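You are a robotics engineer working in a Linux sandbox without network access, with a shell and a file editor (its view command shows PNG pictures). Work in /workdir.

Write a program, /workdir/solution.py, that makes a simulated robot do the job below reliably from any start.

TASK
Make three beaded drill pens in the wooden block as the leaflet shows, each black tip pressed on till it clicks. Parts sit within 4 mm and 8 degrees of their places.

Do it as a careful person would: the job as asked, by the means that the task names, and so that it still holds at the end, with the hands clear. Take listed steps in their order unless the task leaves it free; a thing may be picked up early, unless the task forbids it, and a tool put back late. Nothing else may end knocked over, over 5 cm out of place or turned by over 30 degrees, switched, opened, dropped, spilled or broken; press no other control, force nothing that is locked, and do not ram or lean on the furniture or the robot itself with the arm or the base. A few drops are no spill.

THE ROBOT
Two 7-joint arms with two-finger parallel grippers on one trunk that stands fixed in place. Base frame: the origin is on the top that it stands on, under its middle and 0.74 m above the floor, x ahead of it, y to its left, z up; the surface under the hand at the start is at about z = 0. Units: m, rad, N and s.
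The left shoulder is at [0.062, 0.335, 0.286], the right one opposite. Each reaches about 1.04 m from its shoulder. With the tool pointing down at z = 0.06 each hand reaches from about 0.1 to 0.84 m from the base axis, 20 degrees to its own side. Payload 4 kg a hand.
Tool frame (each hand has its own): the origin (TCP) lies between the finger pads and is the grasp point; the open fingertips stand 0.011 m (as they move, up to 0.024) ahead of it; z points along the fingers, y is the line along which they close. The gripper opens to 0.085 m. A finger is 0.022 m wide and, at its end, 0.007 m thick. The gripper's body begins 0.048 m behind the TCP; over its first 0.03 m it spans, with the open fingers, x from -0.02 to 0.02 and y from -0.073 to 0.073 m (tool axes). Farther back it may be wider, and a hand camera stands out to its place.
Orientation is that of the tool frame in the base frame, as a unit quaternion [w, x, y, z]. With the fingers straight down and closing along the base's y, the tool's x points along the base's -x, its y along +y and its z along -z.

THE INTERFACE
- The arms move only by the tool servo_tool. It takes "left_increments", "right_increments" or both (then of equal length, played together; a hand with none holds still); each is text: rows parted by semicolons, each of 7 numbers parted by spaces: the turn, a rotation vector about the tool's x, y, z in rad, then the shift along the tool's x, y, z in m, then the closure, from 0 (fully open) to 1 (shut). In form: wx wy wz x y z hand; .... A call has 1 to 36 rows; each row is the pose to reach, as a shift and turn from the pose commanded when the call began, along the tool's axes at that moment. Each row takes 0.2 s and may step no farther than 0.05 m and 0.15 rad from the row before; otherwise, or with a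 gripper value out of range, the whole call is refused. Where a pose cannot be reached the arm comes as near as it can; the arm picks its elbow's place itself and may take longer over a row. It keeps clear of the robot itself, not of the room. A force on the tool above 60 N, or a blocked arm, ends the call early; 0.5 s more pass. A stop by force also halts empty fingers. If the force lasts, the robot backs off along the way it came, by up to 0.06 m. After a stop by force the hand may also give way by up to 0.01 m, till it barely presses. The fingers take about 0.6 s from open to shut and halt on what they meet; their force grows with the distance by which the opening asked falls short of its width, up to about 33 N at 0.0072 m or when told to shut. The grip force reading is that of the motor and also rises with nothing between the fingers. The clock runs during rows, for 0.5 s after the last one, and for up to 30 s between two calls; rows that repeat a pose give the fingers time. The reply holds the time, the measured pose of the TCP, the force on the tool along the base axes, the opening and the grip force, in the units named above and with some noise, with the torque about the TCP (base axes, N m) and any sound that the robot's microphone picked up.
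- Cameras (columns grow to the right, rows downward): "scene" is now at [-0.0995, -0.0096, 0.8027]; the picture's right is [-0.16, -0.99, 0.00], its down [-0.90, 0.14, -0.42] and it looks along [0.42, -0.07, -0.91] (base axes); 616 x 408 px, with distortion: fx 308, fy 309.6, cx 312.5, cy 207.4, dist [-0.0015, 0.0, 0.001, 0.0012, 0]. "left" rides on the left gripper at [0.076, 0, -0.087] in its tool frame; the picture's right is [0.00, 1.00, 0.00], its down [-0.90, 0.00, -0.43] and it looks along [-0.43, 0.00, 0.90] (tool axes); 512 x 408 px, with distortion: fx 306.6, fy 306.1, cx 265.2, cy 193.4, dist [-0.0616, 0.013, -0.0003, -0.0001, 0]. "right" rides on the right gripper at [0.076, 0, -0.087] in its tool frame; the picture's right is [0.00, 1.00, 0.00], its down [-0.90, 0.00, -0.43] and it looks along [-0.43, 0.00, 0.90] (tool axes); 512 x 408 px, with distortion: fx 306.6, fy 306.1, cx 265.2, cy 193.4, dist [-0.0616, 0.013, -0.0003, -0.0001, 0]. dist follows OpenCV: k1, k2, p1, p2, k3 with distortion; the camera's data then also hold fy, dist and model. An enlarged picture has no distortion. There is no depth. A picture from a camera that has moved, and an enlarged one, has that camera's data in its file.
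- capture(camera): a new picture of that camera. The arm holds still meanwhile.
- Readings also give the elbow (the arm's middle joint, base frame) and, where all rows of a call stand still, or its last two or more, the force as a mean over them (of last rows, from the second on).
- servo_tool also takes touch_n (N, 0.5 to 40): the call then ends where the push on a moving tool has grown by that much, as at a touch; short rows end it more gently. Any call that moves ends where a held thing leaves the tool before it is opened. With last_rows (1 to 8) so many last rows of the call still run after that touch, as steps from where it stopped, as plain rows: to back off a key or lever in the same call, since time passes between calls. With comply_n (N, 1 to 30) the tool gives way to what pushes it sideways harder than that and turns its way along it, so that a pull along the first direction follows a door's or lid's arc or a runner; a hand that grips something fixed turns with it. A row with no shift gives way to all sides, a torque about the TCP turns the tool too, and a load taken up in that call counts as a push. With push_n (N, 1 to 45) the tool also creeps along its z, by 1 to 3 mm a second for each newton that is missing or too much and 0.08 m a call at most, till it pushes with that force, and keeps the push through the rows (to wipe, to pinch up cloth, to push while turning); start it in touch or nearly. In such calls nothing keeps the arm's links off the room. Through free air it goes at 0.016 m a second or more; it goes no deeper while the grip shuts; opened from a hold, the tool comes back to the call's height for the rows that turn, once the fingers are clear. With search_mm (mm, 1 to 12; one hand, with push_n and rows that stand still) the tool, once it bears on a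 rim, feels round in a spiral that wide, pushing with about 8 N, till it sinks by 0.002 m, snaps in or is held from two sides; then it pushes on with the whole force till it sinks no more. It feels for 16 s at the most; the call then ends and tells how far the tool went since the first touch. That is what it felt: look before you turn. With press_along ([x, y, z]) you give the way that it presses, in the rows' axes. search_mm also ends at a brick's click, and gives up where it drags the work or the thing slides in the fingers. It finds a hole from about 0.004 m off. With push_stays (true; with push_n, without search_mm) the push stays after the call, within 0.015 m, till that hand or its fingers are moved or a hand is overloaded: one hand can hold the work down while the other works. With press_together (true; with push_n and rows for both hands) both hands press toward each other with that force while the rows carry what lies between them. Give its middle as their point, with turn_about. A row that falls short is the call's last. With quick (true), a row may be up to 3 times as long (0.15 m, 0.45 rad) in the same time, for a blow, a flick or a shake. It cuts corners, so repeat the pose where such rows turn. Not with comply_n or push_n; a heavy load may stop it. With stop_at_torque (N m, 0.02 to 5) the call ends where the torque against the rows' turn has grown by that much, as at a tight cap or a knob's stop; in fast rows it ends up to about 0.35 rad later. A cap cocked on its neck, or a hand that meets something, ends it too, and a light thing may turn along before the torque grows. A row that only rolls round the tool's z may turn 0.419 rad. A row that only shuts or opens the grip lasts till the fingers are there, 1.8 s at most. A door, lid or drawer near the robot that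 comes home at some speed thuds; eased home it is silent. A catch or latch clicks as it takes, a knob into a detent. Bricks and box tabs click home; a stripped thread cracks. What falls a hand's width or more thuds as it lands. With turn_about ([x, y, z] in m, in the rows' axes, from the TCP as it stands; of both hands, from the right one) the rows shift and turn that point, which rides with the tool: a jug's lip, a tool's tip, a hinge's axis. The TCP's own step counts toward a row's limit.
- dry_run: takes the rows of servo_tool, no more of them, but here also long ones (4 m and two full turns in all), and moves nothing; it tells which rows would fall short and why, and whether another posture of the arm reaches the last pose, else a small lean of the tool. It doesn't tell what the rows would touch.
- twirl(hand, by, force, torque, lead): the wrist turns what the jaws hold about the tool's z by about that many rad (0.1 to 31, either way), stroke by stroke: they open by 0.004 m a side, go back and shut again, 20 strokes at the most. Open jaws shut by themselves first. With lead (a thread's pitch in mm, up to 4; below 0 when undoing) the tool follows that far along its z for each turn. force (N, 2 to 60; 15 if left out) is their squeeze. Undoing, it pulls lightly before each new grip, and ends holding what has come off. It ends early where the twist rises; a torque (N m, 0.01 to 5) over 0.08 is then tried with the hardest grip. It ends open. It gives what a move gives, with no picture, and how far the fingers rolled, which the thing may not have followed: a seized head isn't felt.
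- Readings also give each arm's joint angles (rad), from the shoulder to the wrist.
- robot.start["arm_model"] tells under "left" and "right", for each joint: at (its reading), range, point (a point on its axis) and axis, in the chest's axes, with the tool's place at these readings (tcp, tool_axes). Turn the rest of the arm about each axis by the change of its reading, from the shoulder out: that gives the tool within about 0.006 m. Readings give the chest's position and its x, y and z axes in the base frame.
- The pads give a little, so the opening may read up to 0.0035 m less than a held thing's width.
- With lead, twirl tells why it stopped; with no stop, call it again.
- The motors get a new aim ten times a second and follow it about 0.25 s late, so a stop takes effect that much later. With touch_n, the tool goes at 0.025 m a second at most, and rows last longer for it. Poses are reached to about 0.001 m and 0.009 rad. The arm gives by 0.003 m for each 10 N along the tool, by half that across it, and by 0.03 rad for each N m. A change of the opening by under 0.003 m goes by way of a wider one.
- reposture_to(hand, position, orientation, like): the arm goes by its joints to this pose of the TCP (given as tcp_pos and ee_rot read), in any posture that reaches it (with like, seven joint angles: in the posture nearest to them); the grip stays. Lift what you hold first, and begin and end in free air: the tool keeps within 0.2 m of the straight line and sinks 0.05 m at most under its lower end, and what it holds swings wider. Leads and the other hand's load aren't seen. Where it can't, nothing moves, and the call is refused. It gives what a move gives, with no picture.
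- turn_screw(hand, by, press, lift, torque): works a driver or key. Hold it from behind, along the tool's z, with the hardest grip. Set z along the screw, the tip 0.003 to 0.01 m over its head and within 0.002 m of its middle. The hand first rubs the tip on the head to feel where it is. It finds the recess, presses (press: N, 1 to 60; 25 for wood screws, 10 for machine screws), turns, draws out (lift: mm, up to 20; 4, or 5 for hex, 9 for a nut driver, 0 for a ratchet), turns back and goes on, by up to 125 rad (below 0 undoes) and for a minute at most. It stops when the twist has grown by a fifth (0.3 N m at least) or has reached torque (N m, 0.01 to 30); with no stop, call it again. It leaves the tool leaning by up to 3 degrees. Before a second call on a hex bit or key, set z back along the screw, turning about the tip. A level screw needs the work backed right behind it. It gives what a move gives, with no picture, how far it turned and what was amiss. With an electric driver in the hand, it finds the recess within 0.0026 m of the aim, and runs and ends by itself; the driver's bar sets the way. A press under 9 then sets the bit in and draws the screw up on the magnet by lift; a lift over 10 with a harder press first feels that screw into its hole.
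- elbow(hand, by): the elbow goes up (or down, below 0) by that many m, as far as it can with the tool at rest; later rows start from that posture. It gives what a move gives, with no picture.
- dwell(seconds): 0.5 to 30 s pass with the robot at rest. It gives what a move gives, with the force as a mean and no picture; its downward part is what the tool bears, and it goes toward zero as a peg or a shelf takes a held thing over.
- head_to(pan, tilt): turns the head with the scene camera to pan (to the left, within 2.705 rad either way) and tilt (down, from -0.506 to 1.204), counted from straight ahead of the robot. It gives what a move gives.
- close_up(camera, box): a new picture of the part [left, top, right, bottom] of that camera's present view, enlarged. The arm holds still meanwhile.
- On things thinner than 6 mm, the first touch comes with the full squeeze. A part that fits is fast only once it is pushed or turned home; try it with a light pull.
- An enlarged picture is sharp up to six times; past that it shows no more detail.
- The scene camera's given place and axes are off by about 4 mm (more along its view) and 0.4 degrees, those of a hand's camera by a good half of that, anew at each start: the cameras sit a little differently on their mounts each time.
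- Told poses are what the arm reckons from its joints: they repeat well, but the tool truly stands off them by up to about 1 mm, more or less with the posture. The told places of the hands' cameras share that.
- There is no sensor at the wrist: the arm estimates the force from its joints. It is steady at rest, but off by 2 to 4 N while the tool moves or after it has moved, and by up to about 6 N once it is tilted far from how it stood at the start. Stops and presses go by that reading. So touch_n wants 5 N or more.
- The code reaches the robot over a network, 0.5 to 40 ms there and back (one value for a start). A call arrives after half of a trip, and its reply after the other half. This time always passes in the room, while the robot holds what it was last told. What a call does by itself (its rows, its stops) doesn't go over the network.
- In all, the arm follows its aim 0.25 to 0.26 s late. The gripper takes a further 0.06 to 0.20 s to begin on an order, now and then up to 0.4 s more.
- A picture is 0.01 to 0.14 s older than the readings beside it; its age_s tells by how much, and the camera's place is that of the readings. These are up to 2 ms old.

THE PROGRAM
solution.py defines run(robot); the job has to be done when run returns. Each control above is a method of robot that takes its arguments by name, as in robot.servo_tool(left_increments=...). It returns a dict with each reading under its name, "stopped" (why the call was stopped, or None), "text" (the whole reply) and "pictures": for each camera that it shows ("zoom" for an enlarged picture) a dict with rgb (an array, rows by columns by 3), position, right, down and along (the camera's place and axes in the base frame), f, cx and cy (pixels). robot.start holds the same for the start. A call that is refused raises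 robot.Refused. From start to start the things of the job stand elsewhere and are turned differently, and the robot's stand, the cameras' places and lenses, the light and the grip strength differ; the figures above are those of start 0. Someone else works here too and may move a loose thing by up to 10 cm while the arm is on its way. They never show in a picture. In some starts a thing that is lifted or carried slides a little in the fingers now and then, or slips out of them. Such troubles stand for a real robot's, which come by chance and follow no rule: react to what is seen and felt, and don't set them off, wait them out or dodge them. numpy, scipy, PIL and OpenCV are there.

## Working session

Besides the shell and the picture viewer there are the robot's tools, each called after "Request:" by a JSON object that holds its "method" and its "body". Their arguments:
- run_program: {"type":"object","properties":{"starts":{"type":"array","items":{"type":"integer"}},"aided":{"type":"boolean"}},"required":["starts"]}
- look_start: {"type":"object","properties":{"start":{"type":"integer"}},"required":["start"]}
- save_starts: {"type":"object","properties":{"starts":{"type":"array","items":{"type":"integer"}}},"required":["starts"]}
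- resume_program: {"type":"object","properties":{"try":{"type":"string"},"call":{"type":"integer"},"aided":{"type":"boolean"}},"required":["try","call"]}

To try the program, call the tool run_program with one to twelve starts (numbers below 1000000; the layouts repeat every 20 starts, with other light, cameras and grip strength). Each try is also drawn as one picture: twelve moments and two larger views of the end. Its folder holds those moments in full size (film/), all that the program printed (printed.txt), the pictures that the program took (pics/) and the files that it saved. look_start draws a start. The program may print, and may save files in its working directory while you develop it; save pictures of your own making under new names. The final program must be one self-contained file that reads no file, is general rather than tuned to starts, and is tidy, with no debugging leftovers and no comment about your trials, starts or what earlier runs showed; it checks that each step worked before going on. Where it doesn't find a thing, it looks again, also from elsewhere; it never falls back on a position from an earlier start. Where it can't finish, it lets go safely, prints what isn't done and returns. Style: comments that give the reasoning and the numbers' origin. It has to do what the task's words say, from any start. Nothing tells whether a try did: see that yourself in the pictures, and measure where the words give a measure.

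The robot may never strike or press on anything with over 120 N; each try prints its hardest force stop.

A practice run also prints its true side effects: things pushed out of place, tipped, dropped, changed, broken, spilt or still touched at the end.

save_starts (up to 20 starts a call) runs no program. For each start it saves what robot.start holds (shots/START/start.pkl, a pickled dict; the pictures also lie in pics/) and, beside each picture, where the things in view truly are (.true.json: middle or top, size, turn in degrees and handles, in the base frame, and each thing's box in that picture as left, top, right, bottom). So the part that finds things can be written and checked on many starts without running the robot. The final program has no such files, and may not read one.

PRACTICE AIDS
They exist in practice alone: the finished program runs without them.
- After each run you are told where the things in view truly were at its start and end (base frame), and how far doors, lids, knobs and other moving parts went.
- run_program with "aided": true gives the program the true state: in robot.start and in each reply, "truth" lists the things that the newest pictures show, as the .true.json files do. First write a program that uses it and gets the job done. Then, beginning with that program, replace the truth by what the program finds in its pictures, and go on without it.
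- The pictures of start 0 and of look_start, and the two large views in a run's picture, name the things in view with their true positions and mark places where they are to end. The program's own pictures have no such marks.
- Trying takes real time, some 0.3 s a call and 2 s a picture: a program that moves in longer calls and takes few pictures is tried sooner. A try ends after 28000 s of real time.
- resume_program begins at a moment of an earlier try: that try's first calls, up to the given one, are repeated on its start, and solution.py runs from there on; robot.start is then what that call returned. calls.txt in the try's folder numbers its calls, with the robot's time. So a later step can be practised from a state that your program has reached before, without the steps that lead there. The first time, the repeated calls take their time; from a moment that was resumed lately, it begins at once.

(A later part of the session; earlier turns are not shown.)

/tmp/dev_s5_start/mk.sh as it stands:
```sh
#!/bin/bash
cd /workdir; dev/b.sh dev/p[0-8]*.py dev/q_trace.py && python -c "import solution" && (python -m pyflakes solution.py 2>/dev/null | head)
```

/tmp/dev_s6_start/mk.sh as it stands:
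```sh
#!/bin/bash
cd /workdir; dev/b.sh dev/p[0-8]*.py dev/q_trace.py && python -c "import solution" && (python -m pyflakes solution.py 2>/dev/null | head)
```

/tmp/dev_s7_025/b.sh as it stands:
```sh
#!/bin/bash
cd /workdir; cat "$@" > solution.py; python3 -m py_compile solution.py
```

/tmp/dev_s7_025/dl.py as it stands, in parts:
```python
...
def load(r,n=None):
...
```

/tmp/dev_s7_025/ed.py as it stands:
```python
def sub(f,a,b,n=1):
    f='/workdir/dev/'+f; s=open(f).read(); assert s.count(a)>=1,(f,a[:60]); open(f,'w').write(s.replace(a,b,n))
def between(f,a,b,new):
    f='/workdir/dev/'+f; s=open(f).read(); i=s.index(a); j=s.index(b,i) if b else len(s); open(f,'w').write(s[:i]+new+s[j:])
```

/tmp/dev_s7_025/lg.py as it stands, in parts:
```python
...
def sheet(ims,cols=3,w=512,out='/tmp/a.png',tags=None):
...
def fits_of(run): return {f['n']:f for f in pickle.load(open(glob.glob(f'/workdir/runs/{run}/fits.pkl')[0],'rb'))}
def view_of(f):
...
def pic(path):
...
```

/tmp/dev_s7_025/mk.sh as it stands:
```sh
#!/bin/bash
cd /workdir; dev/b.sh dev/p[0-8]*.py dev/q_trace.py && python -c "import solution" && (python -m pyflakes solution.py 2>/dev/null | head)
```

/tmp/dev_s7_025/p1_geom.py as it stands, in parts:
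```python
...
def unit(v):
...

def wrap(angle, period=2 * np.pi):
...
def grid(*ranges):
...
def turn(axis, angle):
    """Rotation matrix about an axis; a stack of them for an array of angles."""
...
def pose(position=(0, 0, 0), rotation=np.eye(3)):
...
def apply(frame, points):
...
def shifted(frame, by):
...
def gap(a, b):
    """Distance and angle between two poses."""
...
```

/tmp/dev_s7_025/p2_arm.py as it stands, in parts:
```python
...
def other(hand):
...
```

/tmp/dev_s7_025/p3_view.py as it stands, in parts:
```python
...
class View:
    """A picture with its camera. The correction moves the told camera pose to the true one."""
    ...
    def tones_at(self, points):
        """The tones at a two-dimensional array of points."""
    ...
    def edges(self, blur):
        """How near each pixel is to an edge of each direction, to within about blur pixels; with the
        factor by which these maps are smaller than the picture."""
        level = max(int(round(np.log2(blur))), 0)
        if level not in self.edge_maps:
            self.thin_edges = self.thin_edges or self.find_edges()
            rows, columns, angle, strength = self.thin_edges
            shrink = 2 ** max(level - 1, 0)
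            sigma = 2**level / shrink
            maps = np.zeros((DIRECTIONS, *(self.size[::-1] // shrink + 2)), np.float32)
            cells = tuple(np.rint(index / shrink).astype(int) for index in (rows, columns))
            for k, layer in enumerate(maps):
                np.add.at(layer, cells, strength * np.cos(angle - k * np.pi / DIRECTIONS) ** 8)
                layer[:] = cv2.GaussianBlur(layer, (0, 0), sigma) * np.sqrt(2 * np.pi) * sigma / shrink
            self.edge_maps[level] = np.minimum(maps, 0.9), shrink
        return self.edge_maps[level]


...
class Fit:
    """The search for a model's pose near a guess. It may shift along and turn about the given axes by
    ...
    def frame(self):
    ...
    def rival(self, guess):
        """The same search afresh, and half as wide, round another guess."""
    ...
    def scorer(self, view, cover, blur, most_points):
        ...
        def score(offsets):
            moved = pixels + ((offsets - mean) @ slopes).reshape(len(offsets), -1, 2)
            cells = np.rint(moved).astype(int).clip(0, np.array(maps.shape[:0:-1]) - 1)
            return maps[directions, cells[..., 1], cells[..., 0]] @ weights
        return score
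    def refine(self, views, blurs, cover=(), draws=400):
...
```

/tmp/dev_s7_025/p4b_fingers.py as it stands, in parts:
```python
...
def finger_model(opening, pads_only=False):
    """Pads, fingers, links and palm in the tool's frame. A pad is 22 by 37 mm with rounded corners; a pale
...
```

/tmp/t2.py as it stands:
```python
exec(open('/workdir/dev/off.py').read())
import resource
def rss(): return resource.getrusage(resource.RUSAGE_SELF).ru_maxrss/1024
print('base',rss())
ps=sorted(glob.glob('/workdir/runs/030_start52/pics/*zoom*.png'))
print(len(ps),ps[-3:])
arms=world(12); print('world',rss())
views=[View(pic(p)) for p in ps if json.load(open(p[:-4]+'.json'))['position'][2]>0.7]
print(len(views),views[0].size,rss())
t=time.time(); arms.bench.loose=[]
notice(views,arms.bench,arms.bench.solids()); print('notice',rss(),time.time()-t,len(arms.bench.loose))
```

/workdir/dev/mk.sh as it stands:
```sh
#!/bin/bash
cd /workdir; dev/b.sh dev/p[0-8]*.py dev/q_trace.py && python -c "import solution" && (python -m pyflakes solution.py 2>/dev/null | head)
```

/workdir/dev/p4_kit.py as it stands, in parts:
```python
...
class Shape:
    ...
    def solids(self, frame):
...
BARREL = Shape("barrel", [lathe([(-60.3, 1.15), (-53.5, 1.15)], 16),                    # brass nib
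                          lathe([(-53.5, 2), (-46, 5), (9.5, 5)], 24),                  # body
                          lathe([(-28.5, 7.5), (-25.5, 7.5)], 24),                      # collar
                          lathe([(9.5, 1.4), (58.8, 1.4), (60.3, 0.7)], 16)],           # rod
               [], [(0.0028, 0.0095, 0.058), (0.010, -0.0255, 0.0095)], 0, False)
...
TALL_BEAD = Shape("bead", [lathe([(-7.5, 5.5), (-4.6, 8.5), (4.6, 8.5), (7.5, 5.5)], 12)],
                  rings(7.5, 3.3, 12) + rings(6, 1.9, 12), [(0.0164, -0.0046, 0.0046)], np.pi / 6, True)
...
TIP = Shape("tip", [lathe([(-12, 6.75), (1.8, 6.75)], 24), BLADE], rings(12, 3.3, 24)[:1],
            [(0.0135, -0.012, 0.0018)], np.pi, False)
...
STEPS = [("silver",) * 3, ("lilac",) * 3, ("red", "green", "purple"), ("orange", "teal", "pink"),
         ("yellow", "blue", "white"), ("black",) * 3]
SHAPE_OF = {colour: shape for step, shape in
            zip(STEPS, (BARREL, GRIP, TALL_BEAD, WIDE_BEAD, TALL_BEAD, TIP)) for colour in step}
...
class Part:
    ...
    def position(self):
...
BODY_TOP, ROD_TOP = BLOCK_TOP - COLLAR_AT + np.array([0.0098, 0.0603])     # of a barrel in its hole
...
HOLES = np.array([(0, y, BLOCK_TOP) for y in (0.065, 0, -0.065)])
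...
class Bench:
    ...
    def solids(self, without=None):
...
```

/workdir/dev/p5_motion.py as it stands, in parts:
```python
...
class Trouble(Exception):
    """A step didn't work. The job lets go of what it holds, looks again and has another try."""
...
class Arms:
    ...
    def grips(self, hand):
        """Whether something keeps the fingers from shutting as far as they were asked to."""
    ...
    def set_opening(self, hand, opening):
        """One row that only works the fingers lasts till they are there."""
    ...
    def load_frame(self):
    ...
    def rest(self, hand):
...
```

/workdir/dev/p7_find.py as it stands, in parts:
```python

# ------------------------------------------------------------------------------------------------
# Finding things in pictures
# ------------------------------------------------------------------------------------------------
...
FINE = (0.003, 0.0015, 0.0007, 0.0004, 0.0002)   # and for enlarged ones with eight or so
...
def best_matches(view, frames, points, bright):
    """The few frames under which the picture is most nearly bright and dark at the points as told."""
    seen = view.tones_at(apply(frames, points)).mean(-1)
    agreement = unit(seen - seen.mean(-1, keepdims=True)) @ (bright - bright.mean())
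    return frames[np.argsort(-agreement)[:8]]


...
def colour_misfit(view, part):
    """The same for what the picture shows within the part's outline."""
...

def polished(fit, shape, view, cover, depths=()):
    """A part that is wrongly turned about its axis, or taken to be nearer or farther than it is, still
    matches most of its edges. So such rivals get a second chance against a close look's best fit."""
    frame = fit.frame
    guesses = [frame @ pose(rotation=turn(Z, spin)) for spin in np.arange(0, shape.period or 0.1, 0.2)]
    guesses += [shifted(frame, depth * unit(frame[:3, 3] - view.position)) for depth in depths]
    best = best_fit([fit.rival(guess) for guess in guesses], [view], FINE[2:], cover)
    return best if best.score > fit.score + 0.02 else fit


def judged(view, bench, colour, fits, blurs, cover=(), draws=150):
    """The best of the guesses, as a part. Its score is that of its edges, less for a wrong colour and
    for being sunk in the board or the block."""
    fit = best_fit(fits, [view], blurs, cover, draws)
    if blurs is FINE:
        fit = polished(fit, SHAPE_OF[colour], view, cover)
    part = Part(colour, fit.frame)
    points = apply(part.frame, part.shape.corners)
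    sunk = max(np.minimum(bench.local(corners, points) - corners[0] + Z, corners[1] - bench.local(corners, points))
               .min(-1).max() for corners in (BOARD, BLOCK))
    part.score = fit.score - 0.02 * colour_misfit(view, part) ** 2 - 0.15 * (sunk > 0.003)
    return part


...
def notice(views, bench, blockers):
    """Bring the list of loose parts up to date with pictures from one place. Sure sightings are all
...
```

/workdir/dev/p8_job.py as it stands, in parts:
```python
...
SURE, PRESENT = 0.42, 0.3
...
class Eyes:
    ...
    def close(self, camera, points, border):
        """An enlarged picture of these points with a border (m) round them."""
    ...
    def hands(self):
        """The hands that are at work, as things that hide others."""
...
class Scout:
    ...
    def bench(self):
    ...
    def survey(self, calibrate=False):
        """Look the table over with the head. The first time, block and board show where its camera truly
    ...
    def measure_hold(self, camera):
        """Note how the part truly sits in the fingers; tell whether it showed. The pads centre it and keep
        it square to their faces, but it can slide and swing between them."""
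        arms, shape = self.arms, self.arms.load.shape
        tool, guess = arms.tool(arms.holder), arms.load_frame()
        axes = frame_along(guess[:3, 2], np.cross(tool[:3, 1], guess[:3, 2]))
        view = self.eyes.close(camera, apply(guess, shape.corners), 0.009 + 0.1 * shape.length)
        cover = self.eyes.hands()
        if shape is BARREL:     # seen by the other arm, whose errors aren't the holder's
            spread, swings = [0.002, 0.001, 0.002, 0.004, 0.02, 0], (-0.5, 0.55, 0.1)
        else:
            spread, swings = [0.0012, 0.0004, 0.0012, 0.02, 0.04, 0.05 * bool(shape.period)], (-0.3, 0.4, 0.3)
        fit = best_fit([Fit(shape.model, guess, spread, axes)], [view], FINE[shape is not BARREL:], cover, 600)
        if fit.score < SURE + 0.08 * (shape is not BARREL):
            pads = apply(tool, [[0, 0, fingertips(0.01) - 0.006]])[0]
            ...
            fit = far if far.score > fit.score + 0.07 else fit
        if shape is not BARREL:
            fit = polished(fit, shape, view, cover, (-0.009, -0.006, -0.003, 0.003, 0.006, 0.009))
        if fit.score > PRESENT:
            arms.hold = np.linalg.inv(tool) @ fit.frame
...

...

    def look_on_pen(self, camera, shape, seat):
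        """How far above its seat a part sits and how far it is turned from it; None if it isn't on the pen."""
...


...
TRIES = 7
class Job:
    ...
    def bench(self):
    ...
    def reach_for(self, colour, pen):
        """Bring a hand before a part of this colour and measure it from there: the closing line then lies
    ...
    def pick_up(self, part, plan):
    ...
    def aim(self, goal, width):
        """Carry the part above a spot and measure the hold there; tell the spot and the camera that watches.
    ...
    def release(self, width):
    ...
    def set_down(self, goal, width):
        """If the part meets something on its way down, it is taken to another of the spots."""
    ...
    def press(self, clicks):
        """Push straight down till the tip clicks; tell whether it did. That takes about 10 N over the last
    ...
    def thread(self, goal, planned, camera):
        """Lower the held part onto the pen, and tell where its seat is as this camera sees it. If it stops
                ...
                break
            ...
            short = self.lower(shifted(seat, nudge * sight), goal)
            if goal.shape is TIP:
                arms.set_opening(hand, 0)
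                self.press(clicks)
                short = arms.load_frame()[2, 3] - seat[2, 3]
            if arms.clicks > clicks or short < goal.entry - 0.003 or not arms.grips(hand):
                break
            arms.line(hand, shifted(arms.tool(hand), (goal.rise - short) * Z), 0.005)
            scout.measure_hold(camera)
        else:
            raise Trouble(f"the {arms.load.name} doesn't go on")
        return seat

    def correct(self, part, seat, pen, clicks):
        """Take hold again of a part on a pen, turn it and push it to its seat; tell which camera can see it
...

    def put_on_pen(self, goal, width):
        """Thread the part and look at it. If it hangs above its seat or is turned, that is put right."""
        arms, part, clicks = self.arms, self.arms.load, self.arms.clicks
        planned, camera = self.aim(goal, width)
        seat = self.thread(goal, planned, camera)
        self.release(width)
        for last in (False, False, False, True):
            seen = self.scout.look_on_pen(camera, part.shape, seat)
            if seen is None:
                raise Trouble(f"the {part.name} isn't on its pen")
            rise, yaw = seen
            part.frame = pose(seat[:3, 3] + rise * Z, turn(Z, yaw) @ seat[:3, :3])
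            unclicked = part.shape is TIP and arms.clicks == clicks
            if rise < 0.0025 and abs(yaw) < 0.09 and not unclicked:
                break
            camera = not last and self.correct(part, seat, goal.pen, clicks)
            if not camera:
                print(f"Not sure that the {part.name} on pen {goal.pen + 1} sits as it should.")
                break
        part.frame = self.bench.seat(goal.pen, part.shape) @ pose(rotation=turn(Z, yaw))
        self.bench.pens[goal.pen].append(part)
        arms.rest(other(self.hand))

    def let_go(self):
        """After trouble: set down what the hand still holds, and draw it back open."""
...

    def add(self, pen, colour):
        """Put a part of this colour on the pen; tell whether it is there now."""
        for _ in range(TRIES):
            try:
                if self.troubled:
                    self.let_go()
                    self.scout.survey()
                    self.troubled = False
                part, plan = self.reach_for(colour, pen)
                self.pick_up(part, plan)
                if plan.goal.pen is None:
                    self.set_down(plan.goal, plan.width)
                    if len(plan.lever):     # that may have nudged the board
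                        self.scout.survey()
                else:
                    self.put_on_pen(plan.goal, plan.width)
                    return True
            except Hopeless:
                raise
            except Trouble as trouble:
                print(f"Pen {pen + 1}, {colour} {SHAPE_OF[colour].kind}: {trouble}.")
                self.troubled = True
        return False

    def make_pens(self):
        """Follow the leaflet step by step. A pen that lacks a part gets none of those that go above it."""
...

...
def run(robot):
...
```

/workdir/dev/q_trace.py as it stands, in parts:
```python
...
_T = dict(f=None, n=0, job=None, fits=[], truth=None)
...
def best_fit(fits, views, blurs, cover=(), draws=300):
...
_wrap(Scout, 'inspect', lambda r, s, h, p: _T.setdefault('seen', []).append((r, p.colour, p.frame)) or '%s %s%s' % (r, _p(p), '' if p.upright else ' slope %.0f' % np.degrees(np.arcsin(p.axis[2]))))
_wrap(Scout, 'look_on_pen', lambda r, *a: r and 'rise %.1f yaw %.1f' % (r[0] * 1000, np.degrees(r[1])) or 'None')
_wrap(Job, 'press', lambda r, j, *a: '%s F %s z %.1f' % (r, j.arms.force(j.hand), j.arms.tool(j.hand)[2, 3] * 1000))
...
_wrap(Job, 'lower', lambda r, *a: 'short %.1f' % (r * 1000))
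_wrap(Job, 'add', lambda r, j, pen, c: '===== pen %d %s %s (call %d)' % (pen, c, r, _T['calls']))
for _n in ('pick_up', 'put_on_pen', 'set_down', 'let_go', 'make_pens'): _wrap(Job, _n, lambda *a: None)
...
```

```bash
cd /workdir && cp -r dev /tmp/dev_s8_030 && cat > /tmp/e1.py <<'E'
exec(open('/workdir/dev/ed.py').read())
sub('p3_view.py','''        """How near each pixel is to an edge of each direction, to within about blur pixels; with the
        factor by which these maps are smaller than the picture."""''','''        """How near (0 to 255) each pixel is to an edge of each direction, to within about blur pixels;
        with the factor by which these maps are smaller than the picture."""''')
sub('p3_view.py','self.edge_maps[level] = np.minimum(maps, 0.9), shrink','self.edge_maps[level] = np.rint(255 * np.minimum(maps, 0.9)).astype(np.uint8), shrink')
sub('p3_view.py','return maps[directions, cells[..., 1], cells[..., 0]] @ weights','return maps[directions, cells[..., 1], cells[..., 0]] @ weights / 255')
sub('p7_find.py','''    seen = view.tones_at(apply(frames, points)).mean(-1)
    agreement = unit(seen - seen.mean(-1, keepdims=True)) @ (bright - bright.mean())
    return frames[np.argsort(-agreement)[:8]]''','''    agreement = []
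    for some in np.array_split(frames, 50):     # to save memory
        seen = view.tones_at(apply(some, points)).mean(-1)
        agreement.extend(unit(seen - seen.mean(-1, keepdims=True)) @ (bright - bright.mean()))
    return frames[np.argsort(agreement)[:-9:-1]]''')
E
python /tmp/e1.py; cat >> /tmp/t2.py <<'E'
import cProfile,pstats
views=[View(pic(p)) for p in ps if json.load(open(p[:-4]+'.json'))['position'][2]>0.7]
arms.bench.loose=[]
cProfile.run('notice(views,arms.bench,arms.bench.solids())','/tmp/prof'); pstats.Stats('/tmp/prof').sort_stats('cumtime').print_stats(22)
E
OMP_NUM_THREADS=1 python /tmp/t2.py | cut -c1-140 &
cat > /tmp/t4.py <<'E'
exec(open('/workdir/dev/lg.py').read())
R={}
for d in sorted(glob.glob('runs/025_*')+glob.glob('runs/030_*')):
    try: F=pickle.load(open(d+'/fits.pkl','rb'))
    except Exception: continue
    for f in F:
        if f['who']=='look_on_pen':
            cands=[(STEPS[len(p)][i],np.linalg.norm((apply(f['bench'],HOLES)[i]-f['frame'][:3,3])[:2])) for i,p in enumerate(f['pens']) if len(p)<6]
            c=min(cands,key=lambda c:c[1])[0]
            R.setdefault(c,[]).append((f['score'],colour_misfit(view_of(f),Part(c,f['frame'])),d[5:],f['n']))
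for c,r in R.items():
    print(c,len(r),'score',np.sort([x[0] for x in r])[:5],'misfit',np.sort([x[1] for x in r])[-5:],'net',np.sort([x[0]-0.02*x[1]**2 for x in r])[:5])
E
OMP_NUM_THREADS=1 python /tmp/t4.py; wait
```

```text
silver 46 score [0.544 0.558 0.571 0.571 0.575] misfit [1.776 1.812 1.847 1.858 2.022] net [0.488 0.516 0.521 0.524 0.526]
lilac 47 score [0.58  0.621 0.625 0.641 0.652] misfit [2.057 2.063 2.097 2.102 2.196] net [0.562 0.612 0.622 0.634 0.637]
red 18 score [0.699 0.707 0.733 0.735 0.738] misfit [0.78  0.829 0.967 1.032 1.145] net [0.678 0.704 0.707 0.723 0.733]
green 15 score [0.718 0.74  0.744 0.747 0.749] misfit [0.958 1.079 1.117 1.143 1.23 ] net [0.7   0.717 0.719 0.732 0.737]
purple 15 score [0.64  0.687 0.714 0.714 0.718] misfit [1.368 1.61  1.624 1.694 1.852] net [0.583 0.618 0.681 0.683 0.706]
orange 16 score [0.701 0.711 0.716 0.72  0.728] misfit [0.958 0.965 1.224 1.323 1.353] net [0.682 0.697 0.698 0.7   0.708]
teal 15 score [0.716 0.727 0.731 0.744 0.749] misfit [0.982 1.047 1.052 1.382 1.531] net [0.705 0.714 0.715 0.73  0.731]
pink 15 score [0.697 0.716 0.717 0.722 0.722] misfit [0.785 1.012 1.089 1.17  1.244] net [0.694 0.699 0.702 0.704 0.71 ]
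yellow 16 score [0.693 0.721 0.726 0.736 0.737] misfit [1.265 1.356 1.422 1.423 1.436] net [0.68  0.696 0.705 0.707 0.711]
blue 15 score [0.68  0.698 0.716 0.728 0.731] misfit [1.141 1.267 1.396 1.426 1.504] net [0.663 0.679 0.702 0.708 0.71 ]
white 14 score [0.579 0.691 0.708 0.715 0.719] misfit [1.523 1.573 2.218 2.586 3.246] net [0.445 0.48  0.62  0.659 0.679]
black 45 score [0.259 0.291 0.328 0.726 0.728] misfit [1.458 1.746 4.926 4.927 5.064] net [-0.226 -0.222 -0.158  0.689  0.691]
base 85.43359375
16 ['/workdir/runs/030_start52/pics/042_zoom.png', '/workdir/runs/030_start52/pics/043_zoom.png', '/workdir/runs/030_start52/pics/044_zoom.p
world 128.4296875
12 [616 411] 140.57421875
notice 251.421875 47.436697483062744 18
Wed Dec 23 19:31:05 2026    /tmp/prof

         20997113 function calls in 65.522 seconds

   Ordered by: cumulative time
   List reduced from 256 to 22 due to restriction <22>

   ncalls  tottime  percall  cumtime  percall filename:lineno(function)
        1    0.000    0.000   65.537   65.537 {built-in method builtins.exec}
        1    0.000    0.000   65.537   65.537 <string>:1(<module>)
        1    0.001    0.001   65.532   65.532 <string>:227(notice)
        1    0.029    0.029   65.382   65.382 <string>:193(sightings)
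      250    0.029    0.000   58.886    0.236 <string>:172(identify)
      761    0.023    0.000   57.158    0.075 <string>:158(judged)
   125688    0.112    0.000   56.843    0.000 {built-in method builtins.sorted}
      761    0.018    0.000   55.934    0.074 <string>:216(best_fit)
    15896    0.072    0.000   55.869    0.004 <string>:219(<genexpr>)
    13613    3.045    0.000   55.797    0.004 <string>:203(refine)
    27226    1.533    0.000   37.146    0.001 <string>:184(scorer)
    27226    3.163    0.000   15.724    0.001 <string>:143(seen)
   191088    1.424    0.000   12.799    0.000 <string>:71(pose_at)
    54452    6.309    0.000   11.314    0.000 <string>:197(score)
   191343    4.308    0.000    6.603    0.000 <string>:170(pose_at)
    27226    3.148    0.000    6.425    0.000 <string>:131(hides)
   809323    4.687    0.000    4.687    0.000 {method 'reduce' of 'numpy.ufunc' objects}
    93018    0.119    0.000    4.441    0.000 {method 'clip' of 'numpy.ndarray' objects}
   340954    3.248    0.000    4.245    0.000 <string>:37(apply)
      473    0.008    0.000    4.199    0.009 {built-in method builtins.any}
    33870    0.029    0.000    4.191    0.000 <string>:210(<genexpr>)
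```

```bash
cd /workdir && grep -h -E "look_on_pen rise|=====" runs/030_start57/trace.txt | paste - - | cut -c1-100 | tail -13; for s in 49 50 63 78; do grep -h -E "look_on_pen rise|=====" runs/030_start$s/trace.txt | tail -25 | awk '{printf "%s ", ($2=="add"? $6";" : $4"/"$6)}'; echo; done; grep -B14 "pen 2 white" runs/030_start57/trace.txt | cut -c1-150;  grep -B14 "pen 2 black" runs/030_start57/trace.txt | cut -c1-150
```

```text
 371.8 look_on_pen rise 1.6 yaw 0.0 	 371.8 add ===== pen 2 lilac True (call 251) [6s cpu]
 412.5 look_on_pen rise 0.5 yaw 3.6 	 412.5 add ===== pen 0 red True (call 281) 
 450.1 look_on_pen rise -0.1 yaw 0.3 	 450.1 add ===== pen 1 green True (call 310) 
 488.7 look_on_pen rise 0.2 yaw -3.4 	 488.7 add ===== pen 2 purple True (call 339) 
 524.9 look_on_pen rise 0.2 yaw 2.5 	 524.9 add ===== pen 0 orange True (call 368) [2s cpu]
 570.8 look_on_pen rise -0.2 yaw 0.0 	 570.8 add ===== pen 1 teal True (call 399) [3s cpu]
 606.3 look_on_pen rise 0.2 yaw -3.6 	 606.3 add ===== pen 2 pink True (call 427) [2s cpu]
 648.4 look_on_pen rise 0.0 yaw -3.3 	 648.4 add ===== pen 0 yellow True (call 458) [3s cpu]
 685.0 look_on_pen rise 0.9 yaw 0.4 	 685.0 add ===== pen 1 blue True (call 487) [3s cpu]
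 717.3 look_on_pen rise 0.6 yaw -0.3 	 717.3 add ===== pen 2 white True (call 514) [2s cpu]
 766.2 look_on_pen rise 0.2 yaw 0.3 	 766.2 add ===== pen 0 black True (call 551) [3s cpu]
 807.0 look_on_pen rise 1.3 yaw -1.1 	 807.0 add ===== pen 1 black True (call 585) [5s cpu]
 846.6 look_on_pen rise 0.4 yaw -0.6 	 846.6 add ===== pen 2 black True (call 617) [3s cpu]
0.6/5.2 0.6/1.9 red; 0.5/0.8 green; 0.6/1.8 purple; 0.6/-0.0 orange; 0.4/0.3 teal; 0.1/0.6 pink; -0.6/-4.1 yellow; 0.6/0.3 blue; 0.6/1.3 white; 1.5/-0.2 black; 1.8/1.9 black; 1.6/-0.2 black; 
lilac; 0.8/0.5 red; -0.4/-2.9 green; 0.2/-1.7 purple; -0.4/-0.3 orange; -0.3/-0.0 teal; -0.2/-0.1 pink; 0.4/0.7 yellow; 0.6/-1.7 blue; 0.7/-0.3 white; 0.9/1.0 black; 0.2/-0.5 black; 0.8/0.2 black; 
lilac; 0.2/3.9 red; 0.2/3.6 green; 0.6/1.8 purple; -0.3/0.8 orange; 0.3/0.5 teal; 0.6/0.1 pink; 0.2/0.9 yellow; 0.1/0.6 blue; 0.1/0.2 white; 1.2/-0.3 black; 0.8/-2.2 black; 0.6/-0.5 black; 
lilac; 0.5/0.3 red; -0.3/0.6 green; 0.5/-4.3 purple; 0.1/-0.2 orange; 0.7/-0.6 teal; 0.4/-0.8 pink; 0.2/-2.4 yellow; 0.5/2.6 blue; 0.7/-0.7 white; 0.9/-0.3 black; 1.7/-0.4 black; 0.4/0.0 black; 
 685.0 plan_for whi[339, -377, 16]:0.50 -> right cost 2.9 tilt 15 w16  
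 691.5    fit#81 inspect tall n=2 score 0.62 mm [0.4 0.1 0. ] deg [0.  0.  2.9]
 691.5    fit#82 inspect tall n=7 score 0.28 mm [-0.9  0.8 -0.9] deg [-8.8 -0.4  0. ]
 691.5    fit#83 inspect tall n=12 score 0.29 mm [-0.5  0.1  0.3] deg [-6.2 34.6 -5.2]
 691.5    fit#84 inspect tall n=3 score 0.62 mm [0.9 0.3 2.1] deg [13.6 21.7  6.8]
 691.5 inspect True whi[339, -377, 16]:1.00 
 691.5 reach_for right cost 3.0 tilt 15 w16  
 698.3 grasp w 16.4 N 18 
 705.3 carry tilt 15 
 705.3    fit#85 measure_hold tall n=1 score 0.65 mm [-0.4 -0.4  1.2] deg [-0.1  0.5  0.1]
 705.3    fit#86 measure_pen other n=1 score 0.54 mm [-0.3 -0.1  0.2] deg [ 0.4  0.2 -0. ]
 713.2 lower short 1.0 
 717.3    fit#87 look_on_pen tall n=1 score 0.58 mm [-0.  -0.1  0.6] deg [-0.  -0.2 -0.3]
 717.3 look_on_pen rise 0.6 yaw -0.3 
 717.3 add ===== pen 2 white True (call 514) [2s cpu]
 807.0 plan_for bla[132, -237, 12]:0.54 -> left cost 3.2 tilt 15 w14  
 816.2    fit#96 inspect tip n=8 score 0.69 mm [ 0.8  0.4 -0. ] deg [ -0.   -0.  -10.4]
 816.2 inspect True bla[133, -237, 12]:1.00 
 816.2 reach_for left cost 3.0 tilt 15 w14  
 824.2 grasp w 13.2 N 18 
 832.1 carry tilt 15 
 832.1    fit#97 measure_hold tip n=1 score 0.73 mm [ 0.3 -0.6 -0.3] deg [-0.4 -0.1 -0.9]
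 832.1    fit#98 measure_pen other n=1 score 0.42 mm [-0.3  0.3 -0. ] deg [ 0.2  0.1 -0. ]
 839.6    call 610 servo_tool l {'touch_n': 8} stop: None z 163.0 F [-0.2  1.5  6.7] w 13.2
 839.6 lower short 4.2 
 842.3    call 613 servo_tool l {} stop: None z 159.4 F [-0.7  0.1  5.9] w 13.2 heard: snap
 842.3 press True F [-0.7  0.1  5.9] z 159.4 
 846.6    fit#99 look_on_pen tip n=1 score 0.80 mm [-0.1 -0.1  0.4] deg [ 0.1  0.  -0.6]
 846.6 look_on_pen rise 0.4 yaw -0.6 
 846.6 add ===== pen 2 black True (call 617) [3s cpu]
```

```bash
cd /workdir && cat > /tmp/t5.py <<'E'
exec(open('/workdir/dev/lg.py').read())
F=fits_of('030_start57')
ims=[]
for n in (81,85,87,98):
    f=F[n]; v=view_of(f); ims.append(v.rgb); print(n,np.degrees(np.arctan2(f['frame'][1,0],f['frame'][0,0])))
for n in (81,85,87,98): ims.append(np.array(Image.open(glob.glob('runs/030_start57/f%03d*'%n)[0])))
sheet(ims,4,400)
E
OMP_NUM_THREADS=1 python /tmp/t5.py
```

```text
81 2.928308896115989
85 -0.37021576693588515
87 -0.38617112513648066
98 -0.07382802418161424
```

View /tmp/a.png

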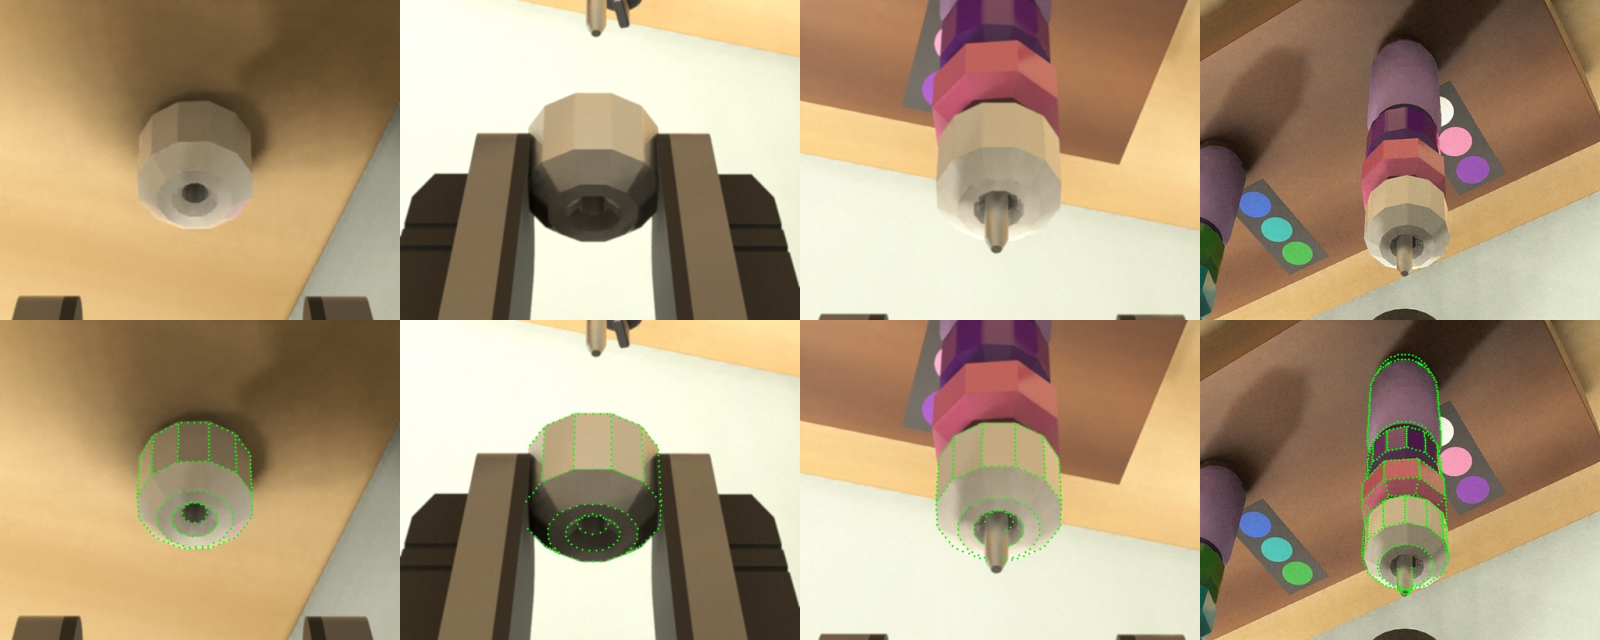

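```bash
cd /workdir && cat > /tmp/t6.py <<'E'
exec(open('/workdir/dev/lg.py').read())
M=pickle.load(open('runs/030_start57/moves.pkl','rb'))
F=fits_of('030_start57'); f=F[98]
bead=f['pens'][2][-1][1]; pts=np.vstack([apply(bead,TALL_BEAD.model.points)])
for m in M:
    if 607<=m['n']<=617:
        w,x,y,z=m['left_ee_rot']; T=pose(m['left_tcp_pos'],Rotation.from_quat([x,y,z,w]).as_matrix())
        pad=apply(T,finger_model(m['left_gripper_width'],True).points)
        d=np.linalg.norm(pad[:,None]-pts,axis=-1).min()
        print(m['n'],T[:3,3]*1000,m['left_wrist_force'],m['left_gripper_width'],'hold',m['hold'][:3,3]*1000,'tip',(T@m['hold'])[:3,3]*1000,'pad low %.1f d %.1f'%(pad[:,2].min()*1000,d*1000))
ims=[view_of(F[n]).rgb for n in (97,99)]
sheet(ims,2,600)
E
OMP_NUM_THREADS=1 python /tmp/t6.py; ls runs/030_start57 | grep -v '^f[0-9]'
```

```text
607 [317.6 -72.5 176.3] [1.2, 0.1, 1.5] 0.0132 hold [-0.063 -0.563 17.456] tip [313.928 -69.891 159.426] pad low 150.9 d 21.1
608 [317.4 -71.5 175. ] [0.7, 1.5, 1.6] 0.0132 hold [-0.063 -0.563 17.456] tip [313.778 -68.883 158.116] pad low 149.6 d 19.9
609 [317.6 -71.4 174.9] [1.0, 1.7, 1.4] 0.0132 hold [-0.063 -0.563 17.456] tip [313.941 -68.777 158.025] pad low 149.5 d 19.8
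610 [318.2 -72.5 163. ] [-0.2, 1.5, 6.7] 0.0132 hold [-0.063 -0.563 17.456] tip [314.529 -69.886 146.126] pad low 137.6 d 8.1
611 [318.3 -72.5 163. ] [0.0, 1.3, 6.4] 0.0132 hold [-0.063 -0.563 17.456] tip [314.629 -69.886 146.126] pad low 137.6 d 8.2
612 [317.8 -72.9 161.3] [-0.7, 0.9, 6.3] 0.0132 hold [-0.063 -0.563 17.456] tip [314.129 -70.286 144.426] pad low 135.9 d 6.4
613 [318.4 -72.  159.4] [-0.7, 0.1, 5.9] 0.0132 hold [-0.063 -0.563 17.456] tip [314.697 -69.377 142.535] pad low 134.0 d 4.9
614 [318.4 -71.8 159.1] [-0.6, 0.2, 0.8] 0.0204 hold [-0.063 -0.563 17.456] tip [314.706 -69.144 142.238] pad low 133.8 d 6.9
615 [328.  -77.8 200.5] [0.3, 1.5, 0.3] 0.0204 hold [-0.063 -0.563 17.456] tip [324.306 -75.144 183.638] pad low 175.2 d 47.4
616 [328.7 -76.6 202.9] [0.6, 1.2, 0.0] 0.0204 hold [-0.063 -0.563 17.456] tip [325.006 -73.944 186.038] pad low 177.6 d 49.8
calls.txt
film
film.png
fits.pkl
moves.pkl
pics
printed.txt
solution.py
trace.txt
```

View /tmp/a.png

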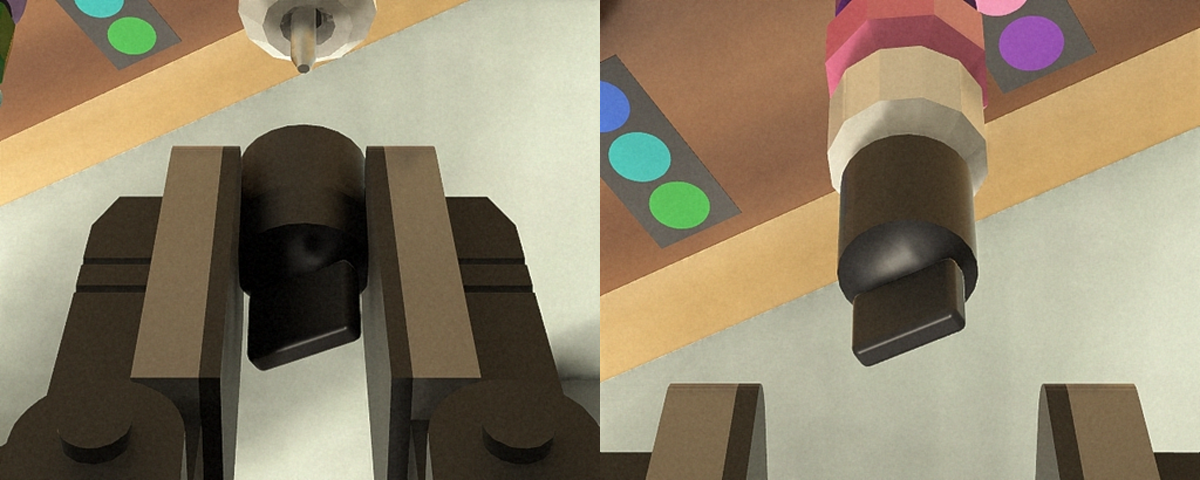

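```bash
cd /workdir && cat > /tmp/t7.py <<'E'
exec(open('/workdir/dev/lg.py').read())
F=fits_of('030_start57')
for n in (81,85,87,98,99):
    f=F[n]; v=view_of(f); base=f['frame'] if n<90 else f['pens'][2][-1][1]
    cover=[(TIP.model,f['frame'])] if n==99 else []
    out=[]
    for yaw in range(-15,15,3):
        fit=Fit(TALL_BEAD.model,base@pose(rotation=turn(Z,np.radians(yaw))),[0.0008,0.0008,0.001,0.01,0.01,0]).refine([v],FINE[1:],cover,600)
        out.append('%d:%.2f'%(yaw,fit.score))
    print(n,*out)
E
OMP_NUM_THREADS=1 python /tmp/t7.py
```

```text
81 -15:0.46 -12:0.47 -9:0.51 -6:0.56 -3:0.62 0:0.65 3:0.62 6:0.56 9:0.51 12:0.48
85 -15:0.49 -12:0.50 -9:0.52 -6:0.56 -3:0.59 0:0.64 3:0.60 6:0.55 9:0.52 12:0.50
87 -15:0.37 -12:0.39 -9:0.43 -6:0.48 -3:0.51 0:0.54 3:0.52 6:0.47 9:0.43 12:0.40
98 -15:0.42 -12:0.42 -9:0.47 -6:0.48 -3:0.54 0:0.53 3:0.52 6:0.46 9:0.43 12:0.40
99 -15:0.60 -12:0.66 -9:0.71 -6:0.67 -3:0.61 0:0.56 3:0.53 6:0.52 9:0.53 12:0.58
```

```bash
cd /workdir && cat > /tmp/e2.py <<'E'
exec(open('/workdir/dev/ed.py').read())
between('p7_find.py','def polished(','def judged(','''def polished(fit, shape, view, cover):
    """A part that is wrongly turned about its axis still matches most of its edges. So such rivals get a
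    second chance against a close look's best fit."""
    rivals = [fit.rival(fit.frame @ pose(rotation=turn(Z, spin))) for spin in np.arange(0, shape.period or 0.1, 0.2)]
    best = best_fit(rivals, [view], FINE[2:], cover)
    return best if best.score > fit.score + 0.02 else fit


''')
sub('p8_job.py','''        if shape is not BARREL:
            fit = polished(fit, shape, view, cover, (-0.009, -0.006, -0.003, 0.003, 0.006, 0.009))
''','''        if shape.period:
            fit = polished(fit, shape, view, cover)
''')
between('p8_job.py','    def look_on_pen(','# ------------------------------------------------------------------------------------------------\n# The job','''    def look_on_pen(self, camera, part, seat):
        """Note how high on its pen the part sits and how it is turned; tell whether it is there. If it is
        not, the edges of the part below may match, but neither that one's colour nor its height."""
        shape, cover = part.shape, self.bench.cover(seat[:3, 3], [part]) + self.eyes.hands()
        spread = [0.0006, 0.0006, 0.0015, 0.01, 0.01, 0.12 * bool(shape.period)]
        view = self.eyes.close(camera, apply(seat, shape.corners), 0.012)
        fit = best_fit([Fit(shape.model, seat, spread)], [view], FINE[1:], cover, 600)
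        if fit.score < SURE + 0.08 * (shape is not BARREL):
            rise = 0.02 if shape is BARREL else ROD_TOP - shape.foot - seat[2, 3]
            view = self.eyes.close(camera, np.vstack(apply(shifted(seat, np.outer([0, rise], Z)), shape.corners)), 0.008)
            fit = best_fit([Fit(shape.model, pose(seat[:3, 3] + up * Z, turn(Z, yaw) @ seat[:3, :3]), spread)
                            for up, yaw in zip(*grid((0, rise, 0.003), (0, shape.period or 0.1, 0.26)))],
                           [view], FINE, cover)
        fit = polished(fit, shape, view, cover)
        rise, turned = fit.frame[2, 3] - seat[2, 3], fit.frame[:3, :3] @ seat[:3, :3].T
        yaw = wrap(np.arctan2(turned[1, 0], turned[0, 0]), shape.period) if shape.period else 0
        part.frame = pose(seat[:3, 3] + rise * Z, turn(Z, yaw) @ seat[:3, :3])
        return fit.score > max(PRESENT, 0.15 + 0.02 * colour_misfit(view, part) ** 2) and rise > -0.005


''')
sub('p8_job.py','''            if goal.shape is TIP:
                arms.set_opening(hand, 0)
                self.press(clicks)
                short = arms.load_frame()[2, 3] - seat[2, 3]
            if arms.clicks > clicks or short < goal.entry - 0.003 or not arms.grips(hand):
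                break
''','''            if goal.shape is TIP:
                arms.set_opening(hand, 0)
                if self.press(clicks):
                    break
                scout.measure_hold(camera)
                short = arms.load_frame()[2, 3] - seat[2, 3]
            # A tip that got as low as its seat without a click has gone down beside the rod.
            if (0.0015 if goal.shape is TIP else -1) < short < goal.entry - 0.003 or not arms.grips(hand):
                break
''')
between('p8_job.py','    def put_on_pen(','    def let_go(','''    def put_on_pen(self, goal, width):
        """Thread the part and look at it. If it hangs above its seat or is turned, that is put right."""
        arms, part, clicks, pen = self.arms, self.arms.load, self.arms.clicks, self.bench.pens[goal.pen]
        planned, camera = self.aim(goal, width)
        seat = self.thread(goal, planned, camera)
        self.release(width)
        for last in (False, False, False, True):
            there = self.scout.look_on_pen(camera, part, seat)
            pen[:] = [below for below in pen if below is not part] + [part] * bool(there)
            if not there:
                raise Trouble(f"the {part.name} isn't on its pen")
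            rise, yaw = part.position[2] - seat[2, 3], gap(part.frame, seat)[1]
            if rise < 0.0025 and yaw < 0.09 and (part.shape is not TIP or arms.clicks > clicks):
                break
            camera = not last and self.correct(part, seat, goal.pen, clicks)
            if not camera:
                print(f"Not sure that the {part.name} on pen {goal.pen + 1} sits as it should.")
                break
        part.frame[:3, 3] = planned[:3, 3]
        arms.rest(other(self.hand))

''')
between('p8_job.py','    def add(','    def make_pens(','''    def add(self, pen, colour):
        """Put a part of this colour on the pen."""
        for _ in range(TRIES):
            try:
                if self.troubled:
                    self.let_go()
                    self.scout.survey()
                    self.troubled = False
                part, plan = self.reach_for(colour, pen)
                self.pick_up(part, plan)
                if plan.goal.pen is not None:
                    return self.put_on_pen(plan.goal, plan.width)
                self.set_down(plan.goal, plan.width)
                if len(plan.lever):     # that may have nudged the board
                    self.scout.survey()
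            except Hopeless:
                raise
            except Trouble as trouble:
                print(f"Pen {pen + 1}, {colour} {SHAPE_OF[colour].kind}: {trouble}.")
                self.troubled = True
                if colour in (part.colour for part in self.bench.pens[pen]):
                    return

''')
sub('q_trace.py',"lambda r, *a: r and 'rise %.1f yaw %.1f' % (r[0] * 1000, np.degrees(r[1])) or 'None')","lambda r, s, c, p, seat: r and 'rise %.1f yaw %.1f' % ((p.position[2] - seat[2, 3]) * 1000, np.degrees(gap(p.frame, seat)[1])) or 'None')")
sub('q_trace.py',"(pen, c, r, _T['calls'])","(pen, c, c in [p.colour for p in j.bench.pens[pen]], _T['calls'])")
E
python /tmp/e2.py; cat dev/ed.py; grep -n -B3 -A25 "lower short 32.9" runs/030_start78/trace.txt | cut -c1-170 | head -30
```

```text
def sub(f,a,b,n=1):
    f='/workdir/dev/'+f; s=open(f).read(); assert s.count(a)>=1,(f,a[:60]); open(f,'w').write(s.replace(a,b,n))
def between(f,a,b,new):
    f='/workdir/dev/'+f; s=open(f).read(); i=s.index(a); j=s.index(b,i) if b else len(s); open(f,'w').write(s[:i]+new+s[j:])
69- 308.9    fit#24 measure_hold grip n=1 score 0.75 mm [ 0.2 -1.1  0.2] deg [ 0.4  0.4 -0. ]
70- 308.9    fit#25 measure_pen other n=1 score 0.76 mm [-0.9 -1.7  0.1] deg [-0.2 -0.1  0. ]
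71- 321.2    call 186 servo_tool r {'touch_n': 8} stop: stopped in row 10 (right hand): the force on the tool changed by as much as was asked; the commanded pose now lies
72: 321.2 lower short 32.9 
73- 325.1    fit#26 measure_hold grip n=1 score 0.72 mm [-0.  -0.1  0.1] deg [-0.2 -0.2  0. ]
74- 325.1    fit#27 measure_pen other n=1 score 0.69 mm [-0.7 -1.1 -0.1] deg [-0.7  0.2 -0. ]
75- 339.6 lower short 1.5 
76- 344.0    fit#28 look_on_pen grip n=1 score 0.78 mm [ 0.3 -0.5  1.1] deg [ 0.2 -0.1 -0. ]
77- 344.0 look_on_pen rise 1.1 yaw 0.0 
78- 344.0 add ===== pen 0 lilac True (call 199) [3s cpu]
79- 344.0 plan_for lil[329, 412, 26]:0.75 -> right cost 2.5 tilt 15 w18  
80- 351.9    fit#29 inspect grip n=1 score 0.77 mm [-1.1 -2.2 -0. ] deg [-0. -0.  0.]
81- 351.9 inspect True lil[328, 410, 26]:1.00 
82- 351.9 reach_for right cost 2.3 tilt 15 w18  
83- 360.3 grasp w 16.7 N 18 
84- 368.1 carry tilt 14 
85- 368.1    fit#30 measure_hold grip n=1 score 0.74 mm [-1.2 -1.1  1.3] deg [1.2 0.6 0. ]
86- 368.1    fit#31 measure_pen other n=1 score 0.74 mm [-0.6 -2.   0. ] deg [-0.  -0.1 -0. ]
87- 382.0 lower short 1.5 
88- 386.5    fit#32 look_on_pen grip n=1 score 0.75 mm [-0.5 -0.5  1. ] deg [ 0.2 -0.   0. ]
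89- 386.5 look_on_pen rise 1.0 yaw 0.0 
90- 386.5 add ===== pen 1 lilac True (call 229) [2s cpu]
91- 386.5 plan_for lil[151, 233, 17]:0.59 -> right cost 2.0 tilt 15 w18  
92- 393.0    fit#33 inspect grip n=1 score 0.76 mm [ 0.7 -2.6  0. ] deg [-0. -0. -0.]
93- 393.0 inspect True lil[152, 231, 17]:1.00 
94- 393.0 reach_for right cost 2.0 tilt 15 w18  
95- 401.3 grasp w 16.7 N 18 
96- 409.2 carry tilt 15 
97- 409.2    fit#34 measure_hold grip n=1 score 0.74 mm [-0.4 -1.2  0.3] deg [0.4 0.2 0. ]
```

```bash
cd /workdir && dev/mk.sh
```

```text
(no output)
```

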